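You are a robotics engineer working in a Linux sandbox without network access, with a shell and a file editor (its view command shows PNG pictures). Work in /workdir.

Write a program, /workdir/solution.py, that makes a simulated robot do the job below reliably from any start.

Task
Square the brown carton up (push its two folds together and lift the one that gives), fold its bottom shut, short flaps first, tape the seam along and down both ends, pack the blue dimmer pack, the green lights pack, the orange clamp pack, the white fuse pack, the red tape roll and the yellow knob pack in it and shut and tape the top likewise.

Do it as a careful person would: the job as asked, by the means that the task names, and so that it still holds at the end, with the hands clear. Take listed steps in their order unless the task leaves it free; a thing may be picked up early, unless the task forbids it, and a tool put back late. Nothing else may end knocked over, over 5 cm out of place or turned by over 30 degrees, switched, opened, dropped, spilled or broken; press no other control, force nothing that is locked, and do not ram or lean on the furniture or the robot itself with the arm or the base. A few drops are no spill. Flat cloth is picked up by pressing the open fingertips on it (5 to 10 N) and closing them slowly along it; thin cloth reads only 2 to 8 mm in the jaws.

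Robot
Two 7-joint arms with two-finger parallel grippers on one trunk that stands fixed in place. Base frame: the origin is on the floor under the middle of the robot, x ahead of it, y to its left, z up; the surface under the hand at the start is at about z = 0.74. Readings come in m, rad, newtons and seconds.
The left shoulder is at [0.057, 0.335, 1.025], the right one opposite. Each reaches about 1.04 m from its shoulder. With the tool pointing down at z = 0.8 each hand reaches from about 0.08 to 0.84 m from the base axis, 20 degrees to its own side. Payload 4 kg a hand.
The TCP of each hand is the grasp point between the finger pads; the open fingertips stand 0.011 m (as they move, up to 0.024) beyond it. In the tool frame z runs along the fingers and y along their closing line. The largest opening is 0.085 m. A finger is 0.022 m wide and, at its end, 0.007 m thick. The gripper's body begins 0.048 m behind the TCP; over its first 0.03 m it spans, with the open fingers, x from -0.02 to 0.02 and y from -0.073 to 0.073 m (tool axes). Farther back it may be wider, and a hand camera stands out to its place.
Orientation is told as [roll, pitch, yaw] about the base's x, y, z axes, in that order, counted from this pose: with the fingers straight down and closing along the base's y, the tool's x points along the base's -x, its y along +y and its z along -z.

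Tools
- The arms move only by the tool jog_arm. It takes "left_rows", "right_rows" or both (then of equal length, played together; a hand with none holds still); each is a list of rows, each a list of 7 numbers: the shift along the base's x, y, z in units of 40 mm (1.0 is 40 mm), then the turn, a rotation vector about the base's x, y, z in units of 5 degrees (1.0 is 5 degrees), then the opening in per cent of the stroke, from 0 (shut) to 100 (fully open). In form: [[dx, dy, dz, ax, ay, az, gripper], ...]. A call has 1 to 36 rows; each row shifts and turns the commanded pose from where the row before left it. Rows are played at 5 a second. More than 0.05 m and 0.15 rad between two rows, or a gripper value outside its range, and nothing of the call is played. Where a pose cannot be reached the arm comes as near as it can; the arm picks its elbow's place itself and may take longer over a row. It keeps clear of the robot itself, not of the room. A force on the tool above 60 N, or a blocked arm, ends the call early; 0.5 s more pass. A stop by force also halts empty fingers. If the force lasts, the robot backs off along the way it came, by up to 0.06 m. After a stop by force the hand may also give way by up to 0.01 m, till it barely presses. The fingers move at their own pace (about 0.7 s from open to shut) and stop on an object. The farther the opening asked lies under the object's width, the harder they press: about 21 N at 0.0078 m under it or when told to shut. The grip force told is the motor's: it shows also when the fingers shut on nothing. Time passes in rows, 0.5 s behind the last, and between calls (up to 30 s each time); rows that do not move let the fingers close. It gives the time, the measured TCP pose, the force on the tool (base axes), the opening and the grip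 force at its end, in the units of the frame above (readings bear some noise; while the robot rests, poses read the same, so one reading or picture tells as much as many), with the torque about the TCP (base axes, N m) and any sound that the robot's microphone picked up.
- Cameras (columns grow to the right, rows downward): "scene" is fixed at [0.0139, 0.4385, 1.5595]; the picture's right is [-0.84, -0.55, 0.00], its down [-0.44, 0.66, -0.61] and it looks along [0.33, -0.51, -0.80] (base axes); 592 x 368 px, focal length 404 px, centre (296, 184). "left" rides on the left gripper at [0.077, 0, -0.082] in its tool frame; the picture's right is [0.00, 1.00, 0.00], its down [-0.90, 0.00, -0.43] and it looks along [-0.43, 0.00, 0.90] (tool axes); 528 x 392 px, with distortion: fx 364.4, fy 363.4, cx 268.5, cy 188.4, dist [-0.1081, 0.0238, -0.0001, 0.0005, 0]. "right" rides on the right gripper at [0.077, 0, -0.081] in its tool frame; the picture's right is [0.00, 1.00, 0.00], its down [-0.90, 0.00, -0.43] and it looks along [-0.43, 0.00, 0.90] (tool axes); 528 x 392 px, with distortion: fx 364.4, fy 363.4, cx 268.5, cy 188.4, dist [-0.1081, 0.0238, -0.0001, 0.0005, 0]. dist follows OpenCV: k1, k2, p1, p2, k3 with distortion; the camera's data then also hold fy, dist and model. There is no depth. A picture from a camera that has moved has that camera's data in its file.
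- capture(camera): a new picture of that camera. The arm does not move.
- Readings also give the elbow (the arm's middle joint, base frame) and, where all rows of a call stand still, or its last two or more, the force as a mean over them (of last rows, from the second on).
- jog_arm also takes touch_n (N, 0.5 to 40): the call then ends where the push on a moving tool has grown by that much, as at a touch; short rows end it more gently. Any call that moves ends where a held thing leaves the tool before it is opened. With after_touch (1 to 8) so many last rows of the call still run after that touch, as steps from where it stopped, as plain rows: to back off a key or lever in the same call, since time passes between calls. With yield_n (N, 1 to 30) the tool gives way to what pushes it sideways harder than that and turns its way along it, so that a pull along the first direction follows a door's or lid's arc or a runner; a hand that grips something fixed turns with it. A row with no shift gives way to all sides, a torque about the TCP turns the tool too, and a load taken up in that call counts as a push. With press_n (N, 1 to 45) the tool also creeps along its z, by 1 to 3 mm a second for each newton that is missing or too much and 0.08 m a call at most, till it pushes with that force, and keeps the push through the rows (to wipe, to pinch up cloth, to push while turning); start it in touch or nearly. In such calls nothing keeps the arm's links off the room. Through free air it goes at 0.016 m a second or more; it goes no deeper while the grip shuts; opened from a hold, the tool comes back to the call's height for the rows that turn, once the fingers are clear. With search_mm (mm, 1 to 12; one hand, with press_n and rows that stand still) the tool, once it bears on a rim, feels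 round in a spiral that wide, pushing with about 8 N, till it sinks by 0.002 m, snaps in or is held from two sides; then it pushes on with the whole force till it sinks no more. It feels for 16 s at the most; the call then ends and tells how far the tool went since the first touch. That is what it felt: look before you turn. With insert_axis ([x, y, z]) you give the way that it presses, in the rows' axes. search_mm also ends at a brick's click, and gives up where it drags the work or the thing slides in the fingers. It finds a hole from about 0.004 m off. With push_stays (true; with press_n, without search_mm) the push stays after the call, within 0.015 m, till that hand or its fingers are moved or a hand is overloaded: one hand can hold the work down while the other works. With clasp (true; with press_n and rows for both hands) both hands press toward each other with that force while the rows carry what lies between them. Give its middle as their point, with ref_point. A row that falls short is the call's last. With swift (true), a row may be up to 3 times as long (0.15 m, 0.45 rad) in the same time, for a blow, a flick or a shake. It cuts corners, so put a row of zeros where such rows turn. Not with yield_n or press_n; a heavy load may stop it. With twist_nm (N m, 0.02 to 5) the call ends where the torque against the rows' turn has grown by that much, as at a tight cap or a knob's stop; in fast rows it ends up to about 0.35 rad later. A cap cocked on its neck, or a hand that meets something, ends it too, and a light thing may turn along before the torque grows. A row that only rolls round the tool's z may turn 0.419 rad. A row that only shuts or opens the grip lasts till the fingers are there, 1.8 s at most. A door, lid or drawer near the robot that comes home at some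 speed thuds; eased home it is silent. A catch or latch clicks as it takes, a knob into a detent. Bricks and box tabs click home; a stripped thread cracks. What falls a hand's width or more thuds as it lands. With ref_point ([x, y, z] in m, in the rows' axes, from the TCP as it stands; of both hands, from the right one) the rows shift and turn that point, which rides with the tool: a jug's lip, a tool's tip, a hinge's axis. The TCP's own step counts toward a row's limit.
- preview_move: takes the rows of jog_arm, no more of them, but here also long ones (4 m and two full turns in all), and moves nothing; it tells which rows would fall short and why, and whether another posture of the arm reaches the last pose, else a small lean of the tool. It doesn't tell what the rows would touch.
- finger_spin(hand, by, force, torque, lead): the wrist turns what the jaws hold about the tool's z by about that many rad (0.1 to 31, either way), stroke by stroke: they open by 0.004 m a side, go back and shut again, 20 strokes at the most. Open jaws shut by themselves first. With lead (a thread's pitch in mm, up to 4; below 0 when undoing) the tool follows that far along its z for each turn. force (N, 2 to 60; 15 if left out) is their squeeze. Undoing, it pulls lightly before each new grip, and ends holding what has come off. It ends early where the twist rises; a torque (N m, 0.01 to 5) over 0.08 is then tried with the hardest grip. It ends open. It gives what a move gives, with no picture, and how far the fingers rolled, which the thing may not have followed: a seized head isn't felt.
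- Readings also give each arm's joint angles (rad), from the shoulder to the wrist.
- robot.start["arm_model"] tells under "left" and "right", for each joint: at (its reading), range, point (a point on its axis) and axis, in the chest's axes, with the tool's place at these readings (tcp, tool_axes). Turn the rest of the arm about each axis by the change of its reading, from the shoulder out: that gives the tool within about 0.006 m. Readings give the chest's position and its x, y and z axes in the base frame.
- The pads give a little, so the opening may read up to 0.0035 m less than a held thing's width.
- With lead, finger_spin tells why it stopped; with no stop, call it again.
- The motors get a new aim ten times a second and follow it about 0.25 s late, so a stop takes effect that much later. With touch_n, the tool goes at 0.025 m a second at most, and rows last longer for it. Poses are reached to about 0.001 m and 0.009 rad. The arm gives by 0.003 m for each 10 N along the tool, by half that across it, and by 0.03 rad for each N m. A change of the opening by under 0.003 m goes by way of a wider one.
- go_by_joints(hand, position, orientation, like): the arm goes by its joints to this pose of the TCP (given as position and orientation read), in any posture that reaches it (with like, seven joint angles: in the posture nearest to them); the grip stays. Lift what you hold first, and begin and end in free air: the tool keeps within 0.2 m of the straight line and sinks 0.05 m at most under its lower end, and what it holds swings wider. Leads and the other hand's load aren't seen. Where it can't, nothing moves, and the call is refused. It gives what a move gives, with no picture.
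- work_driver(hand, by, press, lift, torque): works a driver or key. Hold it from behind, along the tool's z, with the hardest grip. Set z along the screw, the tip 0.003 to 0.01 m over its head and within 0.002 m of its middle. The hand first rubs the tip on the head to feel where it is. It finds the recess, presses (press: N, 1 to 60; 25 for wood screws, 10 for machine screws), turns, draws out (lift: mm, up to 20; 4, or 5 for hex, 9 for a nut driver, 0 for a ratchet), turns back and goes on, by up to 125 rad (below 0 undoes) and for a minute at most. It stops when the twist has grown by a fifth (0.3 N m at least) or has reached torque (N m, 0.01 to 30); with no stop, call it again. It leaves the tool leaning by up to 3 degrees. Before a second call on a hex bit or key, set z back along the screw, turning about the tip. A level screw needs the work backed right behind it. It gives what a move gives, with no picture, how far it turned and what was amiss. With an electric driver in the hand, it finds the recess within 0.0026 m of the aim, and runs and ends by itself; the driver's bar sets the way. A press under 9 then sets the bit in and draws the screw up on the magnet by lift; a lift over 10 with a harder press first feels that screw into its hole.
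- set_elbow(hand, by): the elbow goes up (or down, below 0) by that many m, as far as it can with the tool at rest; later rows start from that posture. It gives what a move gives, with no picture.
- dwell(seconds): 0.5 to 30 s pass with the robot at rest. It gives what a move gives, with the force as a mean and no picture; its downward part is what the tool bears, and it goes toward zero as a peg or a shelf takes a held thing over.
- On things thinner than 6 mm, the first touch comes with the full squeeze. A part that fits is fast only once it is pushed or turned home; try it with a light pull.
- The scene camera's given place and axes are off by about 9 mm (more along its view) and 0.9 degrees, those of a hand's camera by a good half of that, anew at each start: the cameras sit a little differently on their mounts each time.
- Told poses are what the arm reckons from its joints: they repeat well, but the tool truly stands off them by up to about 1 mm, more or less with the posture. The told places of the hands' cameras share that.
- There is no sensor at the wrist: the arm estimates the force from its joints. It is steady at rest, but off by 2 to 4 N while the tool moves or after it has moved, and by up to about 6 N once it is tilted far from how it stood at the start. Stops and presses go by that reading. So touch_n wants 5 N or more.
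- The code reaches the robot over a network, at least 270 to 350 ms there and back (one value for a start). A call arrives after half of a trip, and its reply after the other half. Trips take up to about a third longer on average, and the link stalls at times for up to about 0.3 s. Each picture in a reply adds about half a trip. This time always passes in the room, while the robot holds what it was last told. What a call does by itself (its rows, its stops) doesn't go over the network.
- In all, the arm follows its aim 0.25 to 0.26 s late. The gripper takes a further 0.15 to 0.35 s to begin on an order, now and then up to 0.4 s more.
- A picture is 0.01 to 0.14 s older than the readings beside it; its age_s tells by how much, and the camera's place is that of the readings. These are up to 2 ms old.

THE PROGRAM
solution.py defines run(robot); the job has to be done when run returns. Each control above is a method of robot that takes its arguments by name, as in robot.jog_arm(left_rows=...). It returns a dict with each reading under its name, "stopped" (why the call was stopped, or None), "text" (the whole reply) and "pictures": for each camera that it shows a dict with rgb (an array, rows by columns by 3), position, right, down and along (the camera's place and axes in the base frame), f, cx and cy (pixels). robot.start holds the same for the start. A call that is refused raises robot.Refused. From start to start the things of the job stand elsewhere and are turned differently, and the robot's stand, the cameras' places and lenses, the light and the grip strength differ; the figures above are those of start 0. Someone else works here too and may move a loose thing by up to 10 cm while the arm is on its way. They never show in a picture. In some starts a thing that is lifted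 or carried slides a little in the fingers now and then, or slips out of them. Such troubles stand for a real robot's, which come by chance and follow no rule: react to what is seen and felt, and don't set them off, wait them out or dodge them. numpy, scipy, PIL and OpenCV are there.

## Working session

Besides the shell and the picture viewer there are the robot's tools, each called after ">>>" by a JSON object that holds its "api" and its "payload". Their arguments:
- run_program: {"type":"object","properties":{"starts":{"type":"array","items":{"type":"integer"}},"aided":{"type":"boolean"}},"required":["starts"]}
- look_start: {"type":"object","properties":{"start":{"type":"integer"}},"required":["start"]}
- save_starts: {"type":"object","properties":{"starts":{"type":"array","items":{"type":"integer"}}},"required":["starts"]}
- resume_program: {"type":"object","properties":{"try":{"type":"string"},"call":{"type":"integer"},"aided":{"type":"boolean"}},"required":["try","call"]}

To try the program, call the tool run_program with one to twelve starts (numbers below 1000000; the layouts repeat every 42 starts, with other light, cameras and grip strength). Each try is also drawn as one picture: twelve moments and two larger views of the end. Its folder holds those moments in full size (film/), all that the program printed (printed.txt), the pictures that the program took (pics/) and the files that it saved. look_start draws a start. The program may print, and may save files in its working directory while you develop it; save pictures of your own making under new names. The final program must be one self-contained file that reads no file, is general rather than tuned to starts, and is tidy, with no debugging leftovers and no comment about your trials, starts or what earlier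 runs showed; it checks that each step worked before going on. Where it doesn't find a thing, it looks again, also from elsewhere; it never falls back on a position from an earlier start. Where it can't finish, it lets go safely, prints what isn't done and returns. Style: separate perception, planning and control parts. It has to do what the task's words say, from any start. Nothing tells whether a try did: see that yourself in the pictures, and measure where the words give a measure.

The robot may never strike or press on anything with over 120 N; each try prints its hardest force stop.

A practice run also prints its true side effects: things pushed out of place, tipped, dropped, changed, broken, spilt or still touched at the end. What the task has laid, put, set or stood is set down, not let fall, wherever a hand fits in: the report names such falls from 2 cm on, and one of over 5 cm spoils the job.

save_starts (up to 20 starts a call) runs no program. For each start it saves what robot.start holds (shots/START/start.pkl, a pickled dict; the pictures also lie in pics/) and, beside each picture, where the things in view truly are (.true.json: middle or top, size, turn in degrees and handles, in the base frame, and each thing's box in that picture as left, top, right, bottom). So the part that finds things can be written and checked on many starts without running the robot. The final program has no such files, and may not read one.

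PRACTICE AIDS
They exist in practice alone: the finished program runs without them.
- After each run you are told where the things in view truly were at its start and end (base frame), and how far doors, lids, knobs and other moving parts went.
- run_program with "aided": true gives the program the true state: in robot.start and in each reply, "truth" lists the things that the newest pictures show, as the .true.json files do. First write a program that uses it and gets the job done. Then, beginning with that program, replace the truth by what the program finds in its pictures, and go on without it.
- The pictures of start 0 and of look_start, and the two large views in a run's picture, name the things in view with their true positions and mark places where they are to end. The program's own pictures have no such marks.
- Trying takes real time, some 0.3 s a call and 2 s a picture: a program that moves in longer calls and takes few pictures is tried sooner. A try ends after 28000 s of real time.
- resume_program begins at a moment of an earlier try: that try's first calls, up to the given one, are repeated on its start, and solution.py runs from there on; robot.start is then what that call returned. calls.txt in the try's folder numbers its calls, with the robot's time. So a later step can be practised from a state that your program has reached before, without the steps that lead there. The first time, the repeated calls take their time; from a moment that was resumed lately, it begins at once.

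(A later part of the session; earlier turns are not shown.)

```bash
cd /workdir; cat src/e2_models.py src/e3_seeing.py
```

```text
# ---------------------------------------------------------------- perception: models
# A model is a thing's look in its own frame: solid blocks, which show edges and hide each other, and level rings.

Block = namedtuple('Block', 'pose half colour ends')                # ends: how plain the edges of its -z and +z ends are
Ring = namedtuple('Ring', 'centre inner outer colour')
Marks = namedtuple('Marks', 'points directions weights paints')     # what one camera should see of a model
Fit = namedtuple('Fit', 'pose shape edges colour seen')             # shares of edges and colour found, and of the thing in view

SLIT = 0.0025                       # each flap is narrower than its wall by twice this
BLOCK_EDGES = [(k, np.roll((0, a, b), k)) for k in range(3) for a in (-1, 1) for b in (-1, 1)]
SLACKS = np.array([0, 2, 4, 7, 11])


def block(low, high, colour=None, pose=np.eye(4), ends=(1, 1)):
    low, high = vec(*low), vec(*high)
    return Block(pose @ frame((low + high) / 2), np.abs(high - low) / 2, colour, ends)


def panel(pose, width, hinge, lower, upper):
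    """A wall, which reaches along y and z from its pose, and its two flaps, folded toward -x by these angles."""
    creases = [0.15 + 0.45 * abs(sin(angle)) for angle in (lower, upper)]
    return [block((-CARD / 2, -width, -hinge), (CARD / 2, width, hinge), 'brown', pose, creases)] + [
        block((-CARD / 2, SLIT - width, 0), (CARD / 2, width - SLIT, end * (FLAP + CARD / 2)), 'brown',
              pose @ frame((0, 0, end * hinge), ry(-end * angle)), (crease, 1)[::end])
        for end, angle, crease in zip((-1, 1), (lower, upper), creases)]


def flat_model():
    """The upper layer: a short wall and a long one, with their flaps."""
    return (panel(frame((0, (LENGTH - WIDTH) / 2, 0.0085), ry(-90)), WIDTH / 2, RIM - CARD, 0, 0)
            + panel(frame((0, -WIDTH, 0.011), ry(-90)), LENGTH / 2, RIM, 0, 0))


def carton_model(shut, shear, *angles):
    """The upper flaps are folded in by the angles given, in the order of their sides: +x, +y, -x, -y."""
    parts, half = [], vec(LENGTH + CARD, WIDTH + CARD) / 2
    skew = np.array([(1, sin(shear)), (0, cos(shear))])
    for i, angle in enumerate(angles):
        short = i % 2 == 0
        pose = frame((*(skew @ (half * (cos(90 * i), sin(90 * i)))), 0), rz(90 * i - shear * short))
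        parts += panel(pose, *((WIDTH / 2, RIM - CARD) if short else (LENGTH / 2, RIM)), 90 * shut, angle)
    return parts


def gun_model():
    """What shows from above of the gun on its side: roll, hub, handle and roller."""
    roll = vec(-0.105, 0.0605, 0.023)
    return [Ring(roll, 0.0385, 0.055, 'orange'), Ring(roll, 0, 0.0375, 'blue'), Ring(EZ * 0.027, 0, ROLLER, None),
            block((-0.297, 0.023, -0.009), (-0.167, 0.044, 0.01), 'blue')]


def good_model(good):
    colour = good.name.split()[0]
    if 'roll' in good.name:
        return [Ring(EZ * good.high[2], 0.015, good.high[0], colour)]
    return [block(good.low, good.high, colour)]


def model_of(thing, shape=()):
    if isinstance(thing, Carton):
        tape = block((-END, -TAPE / 2, TOP - 0.001), (END, TAPE / 2, TOP + 0.0015), 'orange', ends=(0, 0.5))
        return carton_model(thing.shut, *shape) + [tape] * (thing.long == 90)
    if isinstance(thing, Good):
        return good_model(thing)
    if thing is FLAT:
        return flat_model()
    if thing is LEAFLET:
        return [block((0, thing.low[1], 0), (0.003, thing.high[1], thing.high[2] / cos(LEAN)), 'white', frame(R=ry(LEAN)))]
    return gun_model() if thing is GUN else [block(thing.low, thing.high, 'blue')]


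def usual_shape(thing):
    """Shear and flap angles of a carton that is as it should be."""
    return vec(0, *(thing.short, thing.long) * 2) if isinstance(thing, Carton) else vec()


def spread(half, spacing):
    n = max(1, round(2 * half / spacing))
    return half * ((2 * np.arange(n) + 1) / n - 1)


def block_marks(part, eye, spacing):
    """Edges of a block that face the eye, as rows (point, direction, weight), and points of the faces that do."""
    eye = apply(inverse(part.pose), eye)
    facing = np.sign(eye) * (np.abs(eye) > part.half)
    edges, faces = [np.zeros((0, 7))], [np.zeros((0, 3))]
    for k, corner in BLOCK_EDGES:
        shown = (corner * facing > 0).sum()
        if shown and part.half[k] > 0.006:
            along = spread(part.half[k], spacing)[:, None] * np.eye(3)[k]
            plain = (1.0, 0.6)[shown - 1] * (part.ends[0], 1, part.ends[1])[corner[2] + 1]
            rest = np.tile([*part.pose[:3, k], plain * 2 * part.half[k] / len(along)], (len(along), 1))
            edges.append(np.hstack([apply(part.pose, corner * part.half + along), rest]))
    for k in np.flatnonzero(facing):
        if np.delete(part.half, k).min() > 0.006 and abs(eye[k]) - part.half[k] > 0.2 * norm(eye):
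            grid = [[facing[k] * part.half[k]] if j == k else spread(part.half[j], 2 * spacing) for j in range(3)]
            faces.append(apply(part.pose, list(itertools.product(*grid))))
    return np.vstack(edges), np.vstack(faces)


def ring_marks(ring, eye, spacing):
    def circle(radius):
        a = spread(np.pi * radius, spacing) / radius
        out = np.column_stack([np.cos(a), np.sin(a), 0 * a])
        return np.column_stack([ring.centre + radius * out, np.cross(EZ, out), np.full(len(a), spacing)])

    return np.vstack([circle(radius) for radius in (ring.inner, ring.outer) if radius]), circle((ring.inner + ring.outer) / 2)[:, :3]


def unhidden(points, eye, blocks):
    """Which points no block hides from the eye."""
    if not blocks:
        return np.ones(len(points), bool)
    into = inverse(np.array([part.pose for part in blocks]))
    half = np.array([part.half - 0.0005 for part in blocks])[:, None]
    start, end = (p @ into[:, :3, :3].transpose(0, 2, 1) + into[:, None, :3, 3] for p in (points, eye[None]))
    low, high = ((bound - start) / (end - start + 1e-12) for bound in (-half, half))
    enter, leave = np.minimum(low, high).max(2), np.maximum(low, high).min(2)
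    return ~((enter < leave) & (leave > 0) & (enter < 1)).any(0)


def marks_of(model, pose, view, spacing):
    eye = apply(inverse(pose), place(view.pose))
    blocks = [part for part in model if isinstance(part, Block)]
    parts = [(block_marks if isinstance(part, Block) else ring_marks)(part, eye, spacing) for part in model]
    edges = np.vstack([edges for edges, _ in parts])
    edges = edges[unhidden(edges[:, :3], eye, blocks)]
    sight = edges[:, :3] - eye
    weights = edges[:, 6] * norm(np.cross(edges[:, 3:6], sight), axis=1) / norm(sight, axis=1)
    paints = {colour: np.vstack([faces for part, (_, faces) in zip(model, parts) if part.colour == colour])
              for colour in {part.colour for part in model} - {None}}
    return Marks(edges[:, :3], edges[:, 3:6], weights, {c: p[unhidden(p, eye, blocks)] for c, p in paints.items()})


# ---------------------------------------------------------------- perception: fitting

def evidence(view, marks, poses, slack):
    """For each pose: length of the edges found, within `slack` m; length of those in view; share of the colour found."""
    cameras = np.float32(view.K @ (inverse(view.pose) @ poses)[:, :3])

    def project(points):
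        u, v, depth = np.moveaxis(cameras[:, :, :3] @ np.float32(points.T) + cameras[:, :, 3:], 1, 0)
        depth = np.maximum(depth, 0.005)
        return u / depth, v / depth, depth

    u, v, depth = project(marks.points)
    du, dv, dd = np.moveaxis(cameras[:, :, :3] @ np.float32(marks.directions.T), 1, 0)
    bearing = np.rint(np.arctan2(dv - v * dd, du - u * dd) * (BEARINGS / np.pi)).astype(np.int32) % BEARINGS
    index = view.index(u, v)
    pixels = slack * view.K[0, 0] / np.median(depth[len(poses) // 2])
    found = view.edges(int(SLACKS[np.abs(SLACKS - pixels).argmin()])).ravel()[bearing * view.clear.size + index] @ marks.weights
    painted = [view.colour(colour).ravel()[view.index(*project(points)[:2])] for colour, points in marks.paints.items()]
    painted = np.hstack([np.zeros((len(poses), 0)), *painted])
    return found, view.clear.ravel()[index] @ marks.weights, painted.sum(1) / max(painted.shape[1], 1)


class Fitter:
    """Finds the pose, and for a carton the shape, at which a thing's model agrees best with some views."""

    def __init__(self, thing, views, spacing=None):
        self.thing, self.views = thing, views
        self.spacing = spacing or np.clip(thing.size.max() / 25, 0.004, 0.012)
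        self.colour_weight = 0.6 if isinstance(thing, Good) else 0.25

    def marks(self, pose, shape, spacing=None):
        model = model_of(self.thing, shape)
        return [marks_of(model, pose, view, spacing or self.spacing) for view in self.views]

    def measure(self, marks, poses, slack):
        """Edge length found and in view, colour found, and edge length in all."""
        chunks = np.array_split(poses, len(poses) // 2000 + 1)
        parts = np.array([np.hstack([evidence(view, m, chunk, slack) for chunk in chunks]) for view, m in zip(self.views, marks)])
        return *parts.sum(0), sum(m.weights.sum() for m in marks)

    def scores(self, marks, poses, slack):
        found, _, colour, length = self.measure(marks, poses, slack)
        return found / length + self.colour_weight * colour / len(self.views)

    def around(self, pose, xs, ys, yaws):
        """Poses on the same level: shifted, and turned about the thing's middle."""
        x, y, yaw = (a.ravel() for a in np.meshgrid(xs, ys, yaws))
        poses, middle = np.tile(pose, (len(x), 1, 1)), apply(pose, self.thing.middle)
        turns = Rotation.from_rotvec(np.radians(yaw)[:, None] * EZ).as_matrix()
        poses[:, :3, :3] = turns @ pose[:3, :3]
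        poses[:, :3, 3] = turns @ (place(pose) - middle) + middle + np.column_stack([x, y, 0 * x])
        return poses

    def turn_for(self, step):
        """The turn that moves the thing's ends by `step`."""
        return np.degrees(step / (0.45 * self.thing.size.max()))

    def settle(self, pose, shape, steps):
        """Climb to the best pose close by."""
        marks, grid = self.marks(pose, shape), np.arange(-2, 3)
        for step in steps:
            poses = self.around(pose, grid * step, grid * step, grid * self.turn_for(step))
            scores = self.scores(marks, poses, 0.5 * step)
            pose = poses[scores.argmax()]
        return scores.max(), pose

    def candidates(self, near, shape, reach, turn, count=10):
        """The likeliest of the poses within `reach` (along x and y) and `turn` of a pose, each from a place of its own."""
        step = np.clip(self.thing.size.max() / 28, 0.005, 0.01)
        xs, ys, yaws = (np.linspace(-r, r, int(2 * r / s) // 2 * 2 + 3) for r, s in zip((*reach, turn), (step, step, self.turn_for(step))))
        marks = self.marks(near, shape, 2.2 * self.spacing)
        poses = self.around(near, xs, ys, yaws)
        scores, best = self.scores(marks, poses, 0.7 * step), []
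        ends = poses[:, :2] @ np.column_stack([self.thing.corners[[0, -1]], (1, 1)]).T
        while len(best) < count and scores.max() > -1:
            best.append(scores.argmax())
            scores[np.abs(ends - ends[best[-1]]).max((1, 2)) < 2.2 * step] = -1
        return poses[best]

    def reshape(self, pose, shape, wide):
        """Try other values for the shear and for each flap's angle; what is usual is a little favoured."""
        usual = usual_shape(self.thing)
        for i in range(1 if self.thing.long == 90 else len(shape)):
            values = np.arange(-24, 109, 4) if wide and i else shape[i] + np.arange(-3, 4) * (1.6 if wide else 1.2 if i else 0.5)
            trials = [np.r_[shape[:i], value, shape[i + 1:]] for value in values]
            worths = []
            for trial in trials:
                found, seen, _, _ = self.measure(self.marks(pose, trial), pose[None], 0.002 if wide else 0)
                worths.append((found[0] - 0.12 * seen[0]) / len(self.views) - 0.012 * np.log1p(((trial[i] - usual[i]) / 6) ** 2))
            shape = trials[np.argmax(worths)]
        return shape

    def result(self, pose, shape):
        marks = self.marks(pose, shape)
        found, seen, colour = np.hstack([evidence(view, m, pose[None], 0) for view, m in zip(self.views, marks)])
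        shares = seen / [max(m.weights.sum(), 1e-3) for m in marks]
        return Fit(pose, shape, found.sum() / max(seen.sum(), 1e-3), colour.sum() / max(shares.sum(), 1e-3), shares.max())

    def best_pose(self, near, shape, reach, turn, favour=0.01):
        """The best pose far and wide; it has to beat the best one close by with `favour` to spare."""
        scores, poses = zip(*(self.settle(pose, shape, (0.004, 0.002)) for pose in (near, *self.candidates(near, shape, reach, turn))))
        return poses[np.argmax(np.r_[scores[0] + favour, scores[1:]])]

    def finish(self, pose, shape, reshaping=True):
        for wide in (True, False, False) if len(shape) and reshaping else ():
            shape = self.reshape(pose, shape, wide)
            _, pose = self.settle(pose, shape, (0.0012,))
        return self.result(self.settle(pose, shape, (0.001, 0.0004))[1], shape)


# ---------------------------------------------------------------- perception: what the views tell

def wood_border(views, places, along, inward):
    """Among the places, the one where wood begins: on the lines `along`, going `inward`."""
    points, step, contrast = places[:, None, None] * inward + along + EZ * TABLE_Z, 0.008 * inward, 0
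    for view in views:
        (inner, clear_inner), (outer, clear_outer) = ((view.at(view.colour('wood'), p), view.at(view.clear, p))
                                                      for p in (points + step, points - step))
        contrast = contrast + ((inner - outer) * clear_inner * clear_outer).sum(1)
    contrast = ndimage.uniform_filter1d(contrast, 7)
    return places[contrast.argmax()] if contrast.max() > 15 else None


def table_front(views):
    return wood_border(views, np.arange(0.1, 0.58, 0.002), np.arange(-0.6, 0.4, 0.01)[:, None] * EY, EX)


def table_end(views, front):
    """Where the table meets the wall on the robot's right."""
    return wood_border(views, np.arange(-0.98, -0.62, 0.002), np.arange(front + 0.02, front + 0.5, 0.005)[:, None] * EX, EY)


def likely(thing, fit):
    """Whether enough of the model's edges and colour was found."""
    return fit.edges > (0.15 if thing.name == 'carton' else 0.25) and fit.colour > 0.4 and fit.seen > 0.25


def locate(thing, views, near, reach, turn):
    """Find a thing within `reach` (along x and y) and `turn` of a pose; a good may stand on its board or on the table."""
    shares = [view.at(view.clear, apply(near, thing.middle + 0.7 * (thing.corners - thing.middle))).mean() for view in views]
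    fitter, shape = Fitter(thing, [view for view, share in zip(views, shares) if share >= 0.3 * max(shares)]), usual_shape(thing)
    levels = [stand(*place(near)[:2], yaw_of(near), thing, TABLE_Z + z) for z in (BOARD, 0)] if isinstance(thing, Good) else [near]
    fits = [fitter.finish(fitter.best_pose(level, shape, reach, turn), shape) for level in levels]
    fit = max(fits, key=lambda fit: (fit.edges + fitter.colour_weight * fit.colour) * fit.seen)
    return fit if likely(thing, fit) else None


def moved_by(thing, views, pose, shape):
    """How far, by views from close by, a thing seems to be from a pose."""
    fitter = Fitter(thing, [view.halved() for view in views] if thing.name == 'carton' else views)
    fit = fitter.finish(fitter.best_pose(pose, shape, (0.11, 0.11), 15, favour=0.03), shape, reshaping=False)
    return distance_of(thing, fit.pose, pose) if likely(thing, fit) else np.inf


def in_hand(thing, view, tool, grip):
    """How a held thing sits in the fingers, between which it may have slid and turned: the hand's pose in its frame."""
    fitter = Fitter(thing, [view.halved()], spacing=0.003)

    def grips(slips):
        """Slips are shifts along the thing's axes, in units of 4 mm, and a turn about its y, in units of 2 degrees."""
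        poses = np.tile(grip, (len(slips), 1, 1))
        poses[:, :3, :3] = Rotation.from_rotvec(np.radians(2 * slips[:, 3:]) * EY).as_matrix() @ grip[:3, :3]
        poses[:, :3, 3] += 0.004 * slips[:, :3]
        return poses

    def rate(slip, step, count, sideways):
        grid = np.arange(-count, count + 1) * step
        slips = slip + np.array(list(itertools.product(grid, sideways, grid, grid)))
        return slips, fitter.scores(fitter.marks(tool @ inverse(grips(slip[None])[0]), ()), tool @ inverse(grips(slips)), 0.0015 * step)

    def climb(slip):
        for step in (0.4, 0.15, 0.06):
            slips, scores = rate(slip, step, 2, (-step, 0, step))
            slip = slips[scores.argmax()]
        return scores.max(), grips(slip[None])[0]

    (steady, _), found = climb(np.zeros(4)), []
    slips, scores = rate(np.zeros(4), 1, 7, (0,))
    for _ in range(8):
        slip = slips[scores.argmax()]
        found.append(climb(slip))
        scores[np.abs(slips - slip).max(1) < 1.5] = -1
    score, best = max(found, key=lambda pair: pair[0])
    say('   hand', '%.2f %.2f' % (steady, score), ((place(best) - place(grip)) * 1000).round(), '%.1f' % np.degrees(turn_between(grip, best)[1]))
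    return best if score > steady + 0.06 else grip


def taped(view, box, path):
    """At which points of a path round the carton the tape is seen: it is redder than the card beside it."""
    points = apply(box, np.asarray(path)[:, None] + vec(-0.05, -0.04, 0.04, 0.05, -0.01, 0, 0.01)[:, None] * EY)
    red = view.at(view.chroma()[0], points)
    return (np.median(red[:, 4:], 1) - np.median(red[:, :4], 1) > 0.13) & view.at(view.clear, points).all(1)


def seam_taped(view, box):
    """The share of the seam that is under tape."""
    return taped(view, box, [(x, 0, TOP + 0.001) for x in np.linspace(-0.085, 0.085, 18)]).mean()


def leg_length(view, box, end):
    """How far the tape runs down one end."""
    depths = np.arange(0.014, 0.09, 0.002)
    return depths[np.argmin(np.r_[taped(view, box, [(end * END, 0, TOP - z) for z in depths[:-1]]), False])]
```

```bash
cd /workdir; sed -n 1,260p src/f_steps.py
```

```text
# ---------------------------------------------------------------- the steps

TRIES = 3


class Job:
    """The steps of the job, and what is known of where the things are."""

    def __init__(self, robot):
        self.room = Room()
        self.planner = Planner(robot.start, self.room)
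        self.arms = Arms(robot, self.planner)
        self.mounts = dict.fromkeys((*HANDS, 'scene'), np.eye(4))       # how each camera sits off its told place
        self.poses = {}
        self.carton, self.shape = FLAT, usual_shape(FLAT)
        self.sight = None           # the view in which a thing was last found
        self.grip = None            # the hand's pose in the gun's frame, while it holds the gun

    @property
    def box(self):
        return self.poses['carton']

    # -------- looking and reaching

    def note(self, thing, pose, shape=None):
        self.poses[thing.name] = pose
        self.room.put(thing.name, pose @ frame(thing.middle), thing.size)
        if thing.name == 'carton':
            self.carton, self.shape = thing, usual_shape(thing) if shape is None else shape

    def free_hands(self):
        return [hand for hand in HANDS if hand not in self.arms.holding]

    def park(self, *hands):
        for hand in hands:
            self.arms.approach(parking(hand, place(self.box)), opening=STROKE)

    def approach(self, moves, touches=(), opening=None, busy=()):
        """Go to the start of a move; if there is no way, get the free hands out of the way first."""
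        ways = self.arms.approach(moves, touches, opening)
        if ways is None:
            self.park(*(hand for hand in self.free_hands() if hand not in busy))
            ways = self.arms.approach(moves, touches, opening)
        if ways is None:
            raise Trouble('the arms find no way to do it')
        return ways

    def view(self, camera):
        arms = self.arms
        view = View(arms.picture(camera), self.mounts[camera])
        for hand in HANDS:
            if hand == camera:
                for corners in finger_hulls(arms.width(hand)):
                    view.hide_hull(apply(arms.pose(hand), corners))
            else:
                view.hide_balls(self.planner.chains[hand].balls(arms.joints(hand), arms.load[hand]))
        return view

    def find(self, thing, hands=HANDS, turn=25):
        """Look where the thing should be; what is not as expected has to be borne out by a look from elsewhere."""
        near, views = self.poses[thing.name], []
        for attempt in range(TRIES + 2):
            point = vec(*apply(near, thing.middle)[:2], apply(near, thing.corners).max(0)[2])
            distance = 0.18 + 0.7 * thing.size.max() + 0.03 * attempt
            yaw = yaw_of(near) + 90 * (thing is FLAT) + 40 * attempt
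            hand, = self.approach([viewing(h, point, distance, yaw) for h in hands if h in self.free_hands()], opening=STROKE)
            self.sight = self.view(hand)
            views = views[-1:] + [self.sight]
            fit = locate(thing, views, near, (0.115 + 0.03 * attempt,) * 2, min(90, turn + 15 * attempt))
            if fit:
                self.note(thing, fit.pose, fit.shape)
                if fit.seen > 0.7 and distance_of(thing, fit.pose, near) < 0.02:
                    return fit.pose
                near = fit.pose
        raise Trouble(f'the {thing.name} is not to be seen as it should be')

    def reach_for(self, thing, moves, touches, opening, hands=HANDS):
        """Go to the start of the move that `moves` lays out for the thing's pose, and see that it is still there."""
        tolerance = 0.006
        for _ in range(TRIES + 1):
            pose = self.poses[thing.name]
            ways = self.approach(moves(pose), touches, opening)
            views = [self.view(hand) for hand in ways if hand in self.free_hands()]
            moved = moved_by(thing, views, pose, self.shape if thing.name == 'carton' else ())
            if moved <= tolerance:
                return ways
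            if distance_of(thing, self.find(thing, hands), pose) < 0.004:
                tolerance = moved + 0.006       # it only seemed so from close by
        raise Trouble(f'the {thing.name} does not stay in its place')

    def survey(self):
        """Look over the table from many sides, which also tells how the hands' cameras sit; note what stands on it."""
        views = {hand: [] for hand in HANDS}

        def look(**sights):
            moves = {hand: surveying((x, y, TABLE_Z), yaw, pitch) for hand, (x, y, yaw, pitch) in sights.items()}
            both = self.arms.approach(moves, opening=STROKE)
            for hand in HANDS:
                if both or self.arms.approach({hand: moves[hand]}, opening=STROKE):
                    views[hand].append(self.view(hand))

        def find_table(*more):
            seen = [*views['left'], *views['right'], *more]
            front = table_front(seen)
            end = front and table_end(seen, front)
            if end:
                self.room.front_x, self.room.wall_y = front, end + 0.02
            return bool(end)

        for ahead in (0.0, 0.12, 0.24):
            look(left=(0.4 + ahead, 0.06, 0, 0), right=(0.4 + ahead, -0.37, 0, 0))
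            look(left=(0.32 + ahead, 0.06, 180, 10), right=(0.38 + ahead, -0.7, -90, -18))
            if find_table(self.view('scene')):
                break
        else:
            raise Trouble("the table's corner is not to be seen")
        for yaw, pitch in ((90, 0), (180, 10), (-90, 0), (0, -20)):
            x, y = self.room.front_x + 0.2, self.room.wall_y
            look(left=(x, y + 0.83, yaw, pitch), right=(x, y + 0.36, -yaw, pitch))
        for hand in HANDS:
            self.mounts[hand] = mount_error(views[hand])
            for view in views[hand]:
                view.pose = view.told @ self.mounts[hand]
        find_table()
        self.find_things(views['left'][-5:], views['right'][-5:])

    def find_things(self, left, right):
        """Search the views of each side for what stands there; what they don't show gets a look of its own."""
        def search(thing, views, near, reach, turn):
            fit = locate(thing, views, near, reach, turn)
            self.note(thing, fit.pose if fit else near)
            return fit.pose if fit else self.find(thing, turn=turn)

        x, y = self.room.front_x, self.room.wall_y
        self.room.put('clutter', frame((x + 0.45, y + 1.2, TABLE_Z)), (0.34, 0.44, 0.18))
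        leaflet = search(LEAFLET, left + right, stand(x + 0.36, y + 0.53, 0, LEAFLET), (0.1, 0.15), 20)
        self.room.put(LEAFLET.name, leaflet @ frame(R=ry(LEAN)) @ frame((0.06, 0, 0.14)), (0.12, 0.44, 0.34))
        search(FLAT, left + right, stand(x + 0.18, y + 0.62, 0, FLAT), (0.12, 0.2), 40)
        search(GUN, right, stand(x + 0.35, y + 0.2, 0, GUN), (0.15, 0.17), 45)
        board = search(GOODS_BOARD, left, stand(x + 0.18, y + 0.87, 45, GOODS_BOARD), (0.13, 0.17), 90)
        for good in GOODS:
            search(good, left, stand(*place(board)[:2], 0, good, TABLE_Z + BOARD), (0.17, 0.17), 90)

    # -------- choosing where to work

    def clearance(self, thing, pose):
        """Cost of the thing standing so near to other things, or to the table's edge."""
        points = apply(pose, thing.low + thing.size * np.array(list(itertools.product(np.linspace(0, 1, 5), repeat=3))))
        gap = self.room.gap(np.column_stack([points, np.zeros(len(points))]), ('table', 'carton')).min()
        return shortfall(gap, 0.04, 0.008, 0.03) + shortfall(points[:, 0].min() - self.room.front_x, 0.025, -0.01, 0.03)

    def easiest(self, thing, spots, costs, count=1):
        """The best spots for the carton: `costs` yields, part by part, the cost of the work at a spot."""
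        best = []
        for pose in spots:
            total, bound = self.clearance(thing, pose), best[-1][0] if len(best) == count else BARRED
            for cost in costs(pose) if total < bound else ():
                total += cost
                if total >= bound:
                    break
            if total < bound:
                best = sorted(best + [(total, pose)], key=lambda pair: pair[0])[:count]
        if not best:
            raise Trouble('there is no room on the table that the arms reach')
        return [pose for _, pose in best]

    def spots(self, thing, yaws):
        xs = self.room.front_x + np.arange(0.1, 0.3, 0.02)
        ys = self.room.wall_y + np.arange(0.38, 0.72, 0.025)
        return [stand(x, y, yaw, thing) for x in xs for y in ys for yaw in yaws]

    def station(self, thing):
        """Where the carton is best shut and taped."""
        tape, load = taping(GUN_GRIP), gun_load(GUN_GRIP)
        moves = [short_flaps(self.shape, thing is TUBE), straddling(), steadying(), long_flaps(self.shape),
                 reaching_sides() if thing is TUBE else keeping_short_flaps()]

        def costs(pose):
            if thing is OPEN:
                yield max(shortfall(outside(thing, pose, place(self.poses[good.name])), 0.11, 0.05, 0.04) for good in GOODS)
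            yield 2 * self.planner.ease_of(placed(tape, pose), ('carton', 'tape gun'), load)
            for move in moves:
                yield self.planner.ease_of(placed(move, pose), ('carton',))

        def tape_cost(pose):
            return self.planner.rate_pair(placed(starting_tape(GUN_GRIP), pose), ('carton', 'tape gun'), {'left': NO_LOAD, 'right': load})

        return min(self.easiest(thing, self.spots(thing, range(0, 71, 5)), costs, 12), key=lambda pose: sum(costs(pose)) + tape_cost(pose))

    # -------- the carton

    def lay_ready(self):
        """Slide the flat carton to where there is room to square it."""
        move = squaring()
        for _ in range(TRIES):
            flat = self.find(FLAT)
            spots = [flat] + [stand(self.room.front_x + x, self.room.wall_y + y, 0, FLAT)
                              for x in np.arange(0.12, 0.22, 0.015) for y in np.arange(0.55, 0.68, 0.015)]

            def costs(pose):
                yield self.clearance(LYING, self.lying(pose)) + (0 if pose is flat else 0.6) + abs(yaw_of(pose)) / 12
                yield self.planner.ease_of(placed(move, pose), ('carton', 'table'))

            goal, = self.easiest(FLAT, spots, costs)
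            if offset(goal, flat) < 0.012:
                return
            ways = self.reach_for(FLAT, lambda pose: dragging(pose, goal), ('carton', 'table'), STROKE)
            self.arms.follow(ways, 'above').follow(ways, 'press', 0.04).play()
            report(self.arms, 'pressed')
            self.arms.follow(ways, 'drag', 0.08, 0.3).pause(ways, 1).follow(ways, 'clear', 0.15).play()
            self.note(FLAT, goal)
        raise Trouble('the flat carton does not slide into place')

    @staticmethod
    def lying(flat):
        """The pose of the squared carton that comes of a flat one."""
        return flat @ frame((0, -0.11, WIDTH / 2 + CARD), rz(90) @ rx(-90))

    def square_up(self):
        arms = self.arms
        for higher in (0, 0.0015, -0.0015, 0.003):
            self.lay_ready()
            ways = self.reach_for(FLAT, lambda pose: placed(squaring(higher), pose), ('carton', 'table'),
                                  {'left': CLASP_OPENING, 'right': STROKE})
            arms.follow(ways, 'above').follow(ways, 'down', 0.06).play()
            report(arms, 'down')
            idle = {h: arms.force(h) for h in HANDS}
            arms.follow(ways, 'push', 0.03).play()
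            report(arms, 'push')
            arms.follow(ways, 'open', 0.03).play()
            report(arms, 'open')
            push = (arms.force('left') - idle['left'] - arms.force('right') + idle['right']) @ self.box[:3, 1] / 2
            say('push', push); push = 10 if SPY.mock else push
            if 3 < push < 28:
                break
            arms.move({h: shifted(arms.aim[h], self.box[:3, 1] * 0.04 * SIDE[h]) for h in HANDS}, 0.06)
            arms.follow(ways, 'hover').play()
        else:
            raise Trouble('its fold does not rise')
        arms.follow(ways, 'rise', 0.07).follow(ways, 'level', 0.05, 0.5).follow(ways, 'leave')
        arms.follow(ways, 'over', 0.07).pause(HANDS, 10).follow(ways, 'back', 0.1).play()
        self.note(LYING, self.lying(self.box))
        self.find(LYING)

    def carry(self, moves, thing):
        """Do a two-handed carry, after which the carton should be `thing`."""
        arms = self.arms
        ways = self.reach_for(self.carton, moves, ('carton',), CLASP_OPENING)
        arms.follow(ways, 'near').follow(ways, 'clasp', 0.05).play()
        report(arms, 'clasped')
        arms.follow(ways, 'course', 0.12, 0.5).follow(ways, 'land', 0.04).play()
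        report(arms, 'landed')
        arms.follow(ways, 'part', 0.05).follow(ways, 'clear').play()
        self.note(thing, ways['left'].goal)
        self.find(thing)

    def stand_up(self):
        station = self.station(TUBE)
```

```bash
cd /workdir; sed -n 260,500p src/f_steps.py
```

```text
        station = self.station(TUBE)

        def costs(pose):
            yield 3 * norm(place(pose) - place(station)) + 3 * norm(place(pose) - place(self.box))
            yield self.planner.ease_of(standing_up(self.box, pose), ('carton',))

        goals = self.easiest(TUBE, self.spots(TUBE, (85,)), costs, 3)
        self.carry(lambda pose: [standing_up(pose, goal) for goal in goals], TUBE)
        self.swing_to(station)

    def swing_to(self, goal):
        arms = self.arms
        for _ in range(TRIES):
            lift = 0.01 if self.carton.shut else 0.03
            ways = self.reach_for(self.carton, lambda pose: swinging(pose, goal, lift), ('carton',), 0.045)
            arms.follow(ways, 'pinch', 0.1).play()
            arms.pause(ways, 1, 0).play()
            report(arms, 'pinched')
            arms.follow(ways, 'lift', 0.05).follow(ways, 'course', 0.1, 0.5).follow(ways, 'land', 0.05).play()
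            self.note(self.carton, goal)
            arms.pause(ways, 4, 0.04).move({h: arms.aim[h] @ frame((0, 0, -0.07)) for h in ways})
            if offset(self.find(self.carton), goal) < 0.03:
                return
        raise Trouble('the carton does not come to where it can be shut')

    def spread_long_flaps(self):
        ways = self.reach_for(self.carton, lambda pose: placed(spreading(self.shape), pose), ('carton',), 0)
        self.arms.follow(ways, 'inside', 0.1).follow(ways, 'spread', 0.06).pause(HANDS, 3).play()
        report(self.arms, 'spread')
        self.arms.follow(ways, 'back', 0.12).play()
        self.look_at_carton(self.carton)

    def look_at_carton(self, state):
        self.note(state, self.box)
        self.park('right')
        self.find(state, ('left',))

    def fold(self, state, push):
        """Push flaps in, again if need be, till the carton is seen in the state wanted."""
        for _ in range(TRIES):
            push()
            self.look_at_carton(state)
            if (self.shape - usual_shape(state))[1:].min() > -22:
                return
        raise Trouble('its flaps do not stay folded')

    def push_short_flaps(self):
        """Both hands push at once, so that the light carton stays where it is."""
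        arms, caught = self.arms, False
        for _ in range(TRIES):
            if caught or self.shape[2::2].max() > -3:
                self.spread_long_flaps()
            ways = self.reach_for(self.carton, lambda pose: placed(short_flaps(self.shape, not self.carton.shut), pose), ('carton',), 0)
            arms.follow(ways, 'beside').play()
            caught = arms.follow(ways, 'start').play(touch_n=12)
            report(arms, 'start')
            if not caught:
                arms.follow(ways, 'fold', 0.07).pause(HANDS, 20).follow(ways, 'back', 0.12).play()
                return
            arms.follow(ways, 'beside', 0.06).follow(ways, 'hover').play()
        raise Trouble('its short flaps catch on the long ones')

    def push_long_bottom_flaps(self):
        ways = self.reach_for(self.carton, lambda pose: placed(long_flaps(self.shape), pose), ('carton',), 0)
        self.push_flaps(ways).pause(HANDS, 10).follow(ways, 'back', 0.12).play()

    def push_long_top_flaps(self):
        """The left hand keeps the short flaps down till the first long one lies on them."""
        arms = self.arms
        keep = self.reach_for(self.carton, lambda pose: placed(keeping_short_flaps(), pose), ('carton',), STROKE, ('left',))
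        arms.follow(keep, 'press', 0.08).play()
        report(arms, 'kept')
        right = self.approach(placed(long_flaps(self.shape, ('right',)), self.box), ('carton',), 0, busy=keep)
        self.push_flaps(right).follow(keep, 'hover', 0.15).play()
        left = self.approach(placed(long_flaps(self.shape, ('left',)), self.box), ('carton',), 0, busy=right)
        self.push_flaps(left).pause(left, 10).play()
        report(arms, 'long')
        arms.follow({**left, **right}, 'back', 0.12).play()

    def push_flaps(self, ways):
        return self.arms.follow(ways, 'beside').follow(ways, 'start', 0.07).follow(ways, 'fold', 0.07)

    def fold_bottom(self):
        self.fold(BOTTOM_BEGUN, self.push_short_flaps)
        self.fold(BOTTOM_FOLDED, self.push_long_bottom_flaps)

    def fold_top(self):
        self.fold(TOP_BEGUN, self.push_short_flaps)
        self.fold(TOP_FOLDED, self.push_long_top_flaps)

    def turn_over(self):
        def costs(pose):
            yield 3 * norm(place(pose) - place(self.box)) + self.clearance(TUBE, pose @ frame(R=ry(90)))
            yield self.planner.ease_of(turning_over(self.box, pose), ('carton',))

        middles = self.easiest(BOTTOM_TAPED, self.spots(BOTTOM_TAPED, (-20, -5, 10, 25)), costs, 3)
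        self.carry(lambda pose: [turning_over(pose, middle) for middle in middles], OPEN)
        self.swing_to(self.station(OPEN))
        self.spread_long_flaps()

    # -------- the tape

    def see_gun_grip(self):
        grip = in_hand(GUN, self.view('right'), self.arms.pose('right'), GUN_GRIP); grip = GUN_GRIP
        self.grip, self.arms.load['right'] = grip, gun_load(grip)

    def take_gun(self):
        arms = self.arms
        self.find(GUN, ('right',))
        ways = self.reach_for(GUN, lambda pose: placed(taking_gun(), pose), ('tape gun', 'table'), 0.055, ('right',))
        arms.follow(ways, 'above').follow(ways, 'grip', 0.05).play()
        arms.grasp('right', HANDLE, HANDLE - 0.0035)
        report(arms, 'gripped')
        arms.follow(ways, 'swivel', 0.05).play()
        arms.grasp('right', HANDLE)
        arms.follow(ways, 'lift', 0.1).play()
        report(arms, 'lifted'); say(arms.read['right_grasp_force'])
        self.room.drop(GUN.name)
        self.see_gun_grip()

    def lay_gun(self):
        arms = self.arms
        self.see_gun_grip()
        ways = self.approach(placed(laying_gun(self.grip), self.poses[GUN.name]), ('table',))
        arms.follow(ways, 'above', 0.12).follow(ways, 'lower', 0.04)
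        arms.release('right', 0.055)
        arms.follow(ways, 'clear').play()
        self.note(GUN, self.poses[GUN.name])

    def press_on(self, goal, inward, lag):
        """Move the gun to `goal`, and on till the hand lags so far behind its aim. Returns the extra shift."""
        extra = 0.0
        for _ in range(TRIES):
            self.arms.move({'right': shifted(goal, inward * extra)}, 0.03)
            roller = inverse(self.grip)
            missing = lag - (place(self.arms.aim['right'] @ roller) - place(self.arms.pose('right') @ roller)) @ inward
            say('lag', round(lag - missing, 4), extra); missing = 0 if SPY.mock else missing
            if abs(missing) < 0.0015:
                break
            extra = np.clip(extra + missing, -0.006, 0.012)
        return frame(inward * extra)

    def tape(self, thing):
        arms = self.arms
        self.take_gun()
        ways = self.reach_for(self.carton, lambda pose: placed(starting_tape(self.grip), pose), ('carton',),
                              {'left': STRADDLE_OPENING, 'right': 0})
        box, along = self.box, self.box[:3, 0]
        hold, gun = ways['left'], ways['right']
        middle, near = gun.then
        in_hand(GUN, self.view('right'), arms.pose('right'), GUN_GRIP)
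        arms.move({'left': hold['press'][0]}, 0.06)
        report(arms, 'straddled')
        arms.move({'right': gun['beside']}, 0.08)
        arms.heard.clear()
        extra = self.press_on(gun['press'][0], -along, 0.0095)
        report(arms, 'far')
        arms.add({'right': extra @ gun['leg']}, 0.04).add({'right': extra @ gun['corner']}, 0.03).move({'right': gun['along']}, 0.05)
        report(arms, 'half')
        arms.add({'left': [raised(arms.aim['left'], 0.035), shifted(raised(arms.aim['left'], 0.06), box[:3, 1] * 0.18)]}, 0.15)
        arms.set_elbow_for('right', middle, ('carton',))
        arms.move({'right': middle['along']}, 0.05, 0.3)
        report(arms, 'along')
        arms.set_elbow_for('right', near, ('carton',))
        hold = self.approach(placed(steadying(), box), ('carton',), HOLD_OPENING)
        arms.follow(hold, 'press', 0.05).play()
        report(arms, 'steadied')
        in_hand(GUN, self.view('right'), arms.pose('right'), GUN_GRIP)
        arms.move({'right': near['corner']}, 0.03)
        extra = self.press_on(near['press'][0], along, 0.006)
        report(arms, 'near')
        arms.move({'right': extra @ near['leg']}, 0.03)
        report(arms, 'leg')
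        arms.move({'right': extra @ near['cut']}, 0.03, 0.2)
        report(arms, 'cut')
        say(arms.heard)
        arms.add({'right': near['leave']}, 0.06).follow(hold, 'hover', 0.1).play()
        say(arms.heard)
        self.note(thing, box)
        self.park('left')
        self.lay_gun()
        self.find(thing)
        say('seam', seam_taped(self.sight, self.box))
        self.check_tape()

    def check_tape(self):
        for end in (1, -1):
            point, out = apply(self.box, (end * END, 0, RIM - 0.02)), self.box[:3, 0] * end
            ways = self.arms.approach([viewing(h, point, 0.24, yaw_of(self.box) + 90, out) for h in HANDS], opening=STROKE)
            for hand in ways or ():
                view = self.view(hand)
                say('tape', end, seam_taped(view, self.box), leg_length(view, self.box, end))

    # -------- the goods

    def pack(self, good):
        arms = self.arms
        width = good.size[1]
        touches = ('goods board', *(g.name for g in GOODS))

        def moves(pose):
            ways = packing(good, pose, self.box)
            for way in ways:
                way.cost += self.planner.squeeze([way[stage][0] for stage in ('hover', 'grip')], ('table', *touches))
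            return [{hand: ways} for hand in HANDS]

        ways = self.reach_for(good, moves, ('carton', *touches), width + 0.024)
        hand, = ways
        arms.follow(ways, 'above').follow(ways, 'grip', 0.06).play()
        arms.grasp(hand, width)
        report(arms, 'gripped ' + good.name)
        arms.follow(ways, 'lift', 0.15).follow(ways, 'course').play()
        slip = inverse(good_grip(good)) @ in_hand(good, self.view(hand), arms.pose(hand), good_grip(good))
        arms.add({hand: ways[hand]['near'] @ slip}, 0.12).move({hand: ways[hand]['put'] @ slip}, 0.04)
        report(arms, 'put')
        arms.release(hand, width + 0.01)
        arms.follow(ways, 'clear', 0.15).play()
        self.room.drop(good.name)
        packed(self, good, hand)

    def steps(self):
        yield 'find the things', self.survey
        yield 'square the carton up', self.square_up
        yield 'stand it bottom up', self.stand_up
        yield 'fold its bottom shut', self.fold_bottom
        yield 'tape its bottom', lambda: self.tape(BOTTOM_TAPED)
        yield 'turn it over', self.turn_over
        for good in GOODS:
            yield 'pack the ' + good.name, lambda good=good: self.pack(good)
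        yield 'fold its top shut', self.fold_top
        yield 'tape its top', lambda: self.tape(TOP_TAPED)
        yield 'take the hands away', lambda: self.park(*HANDS)
```

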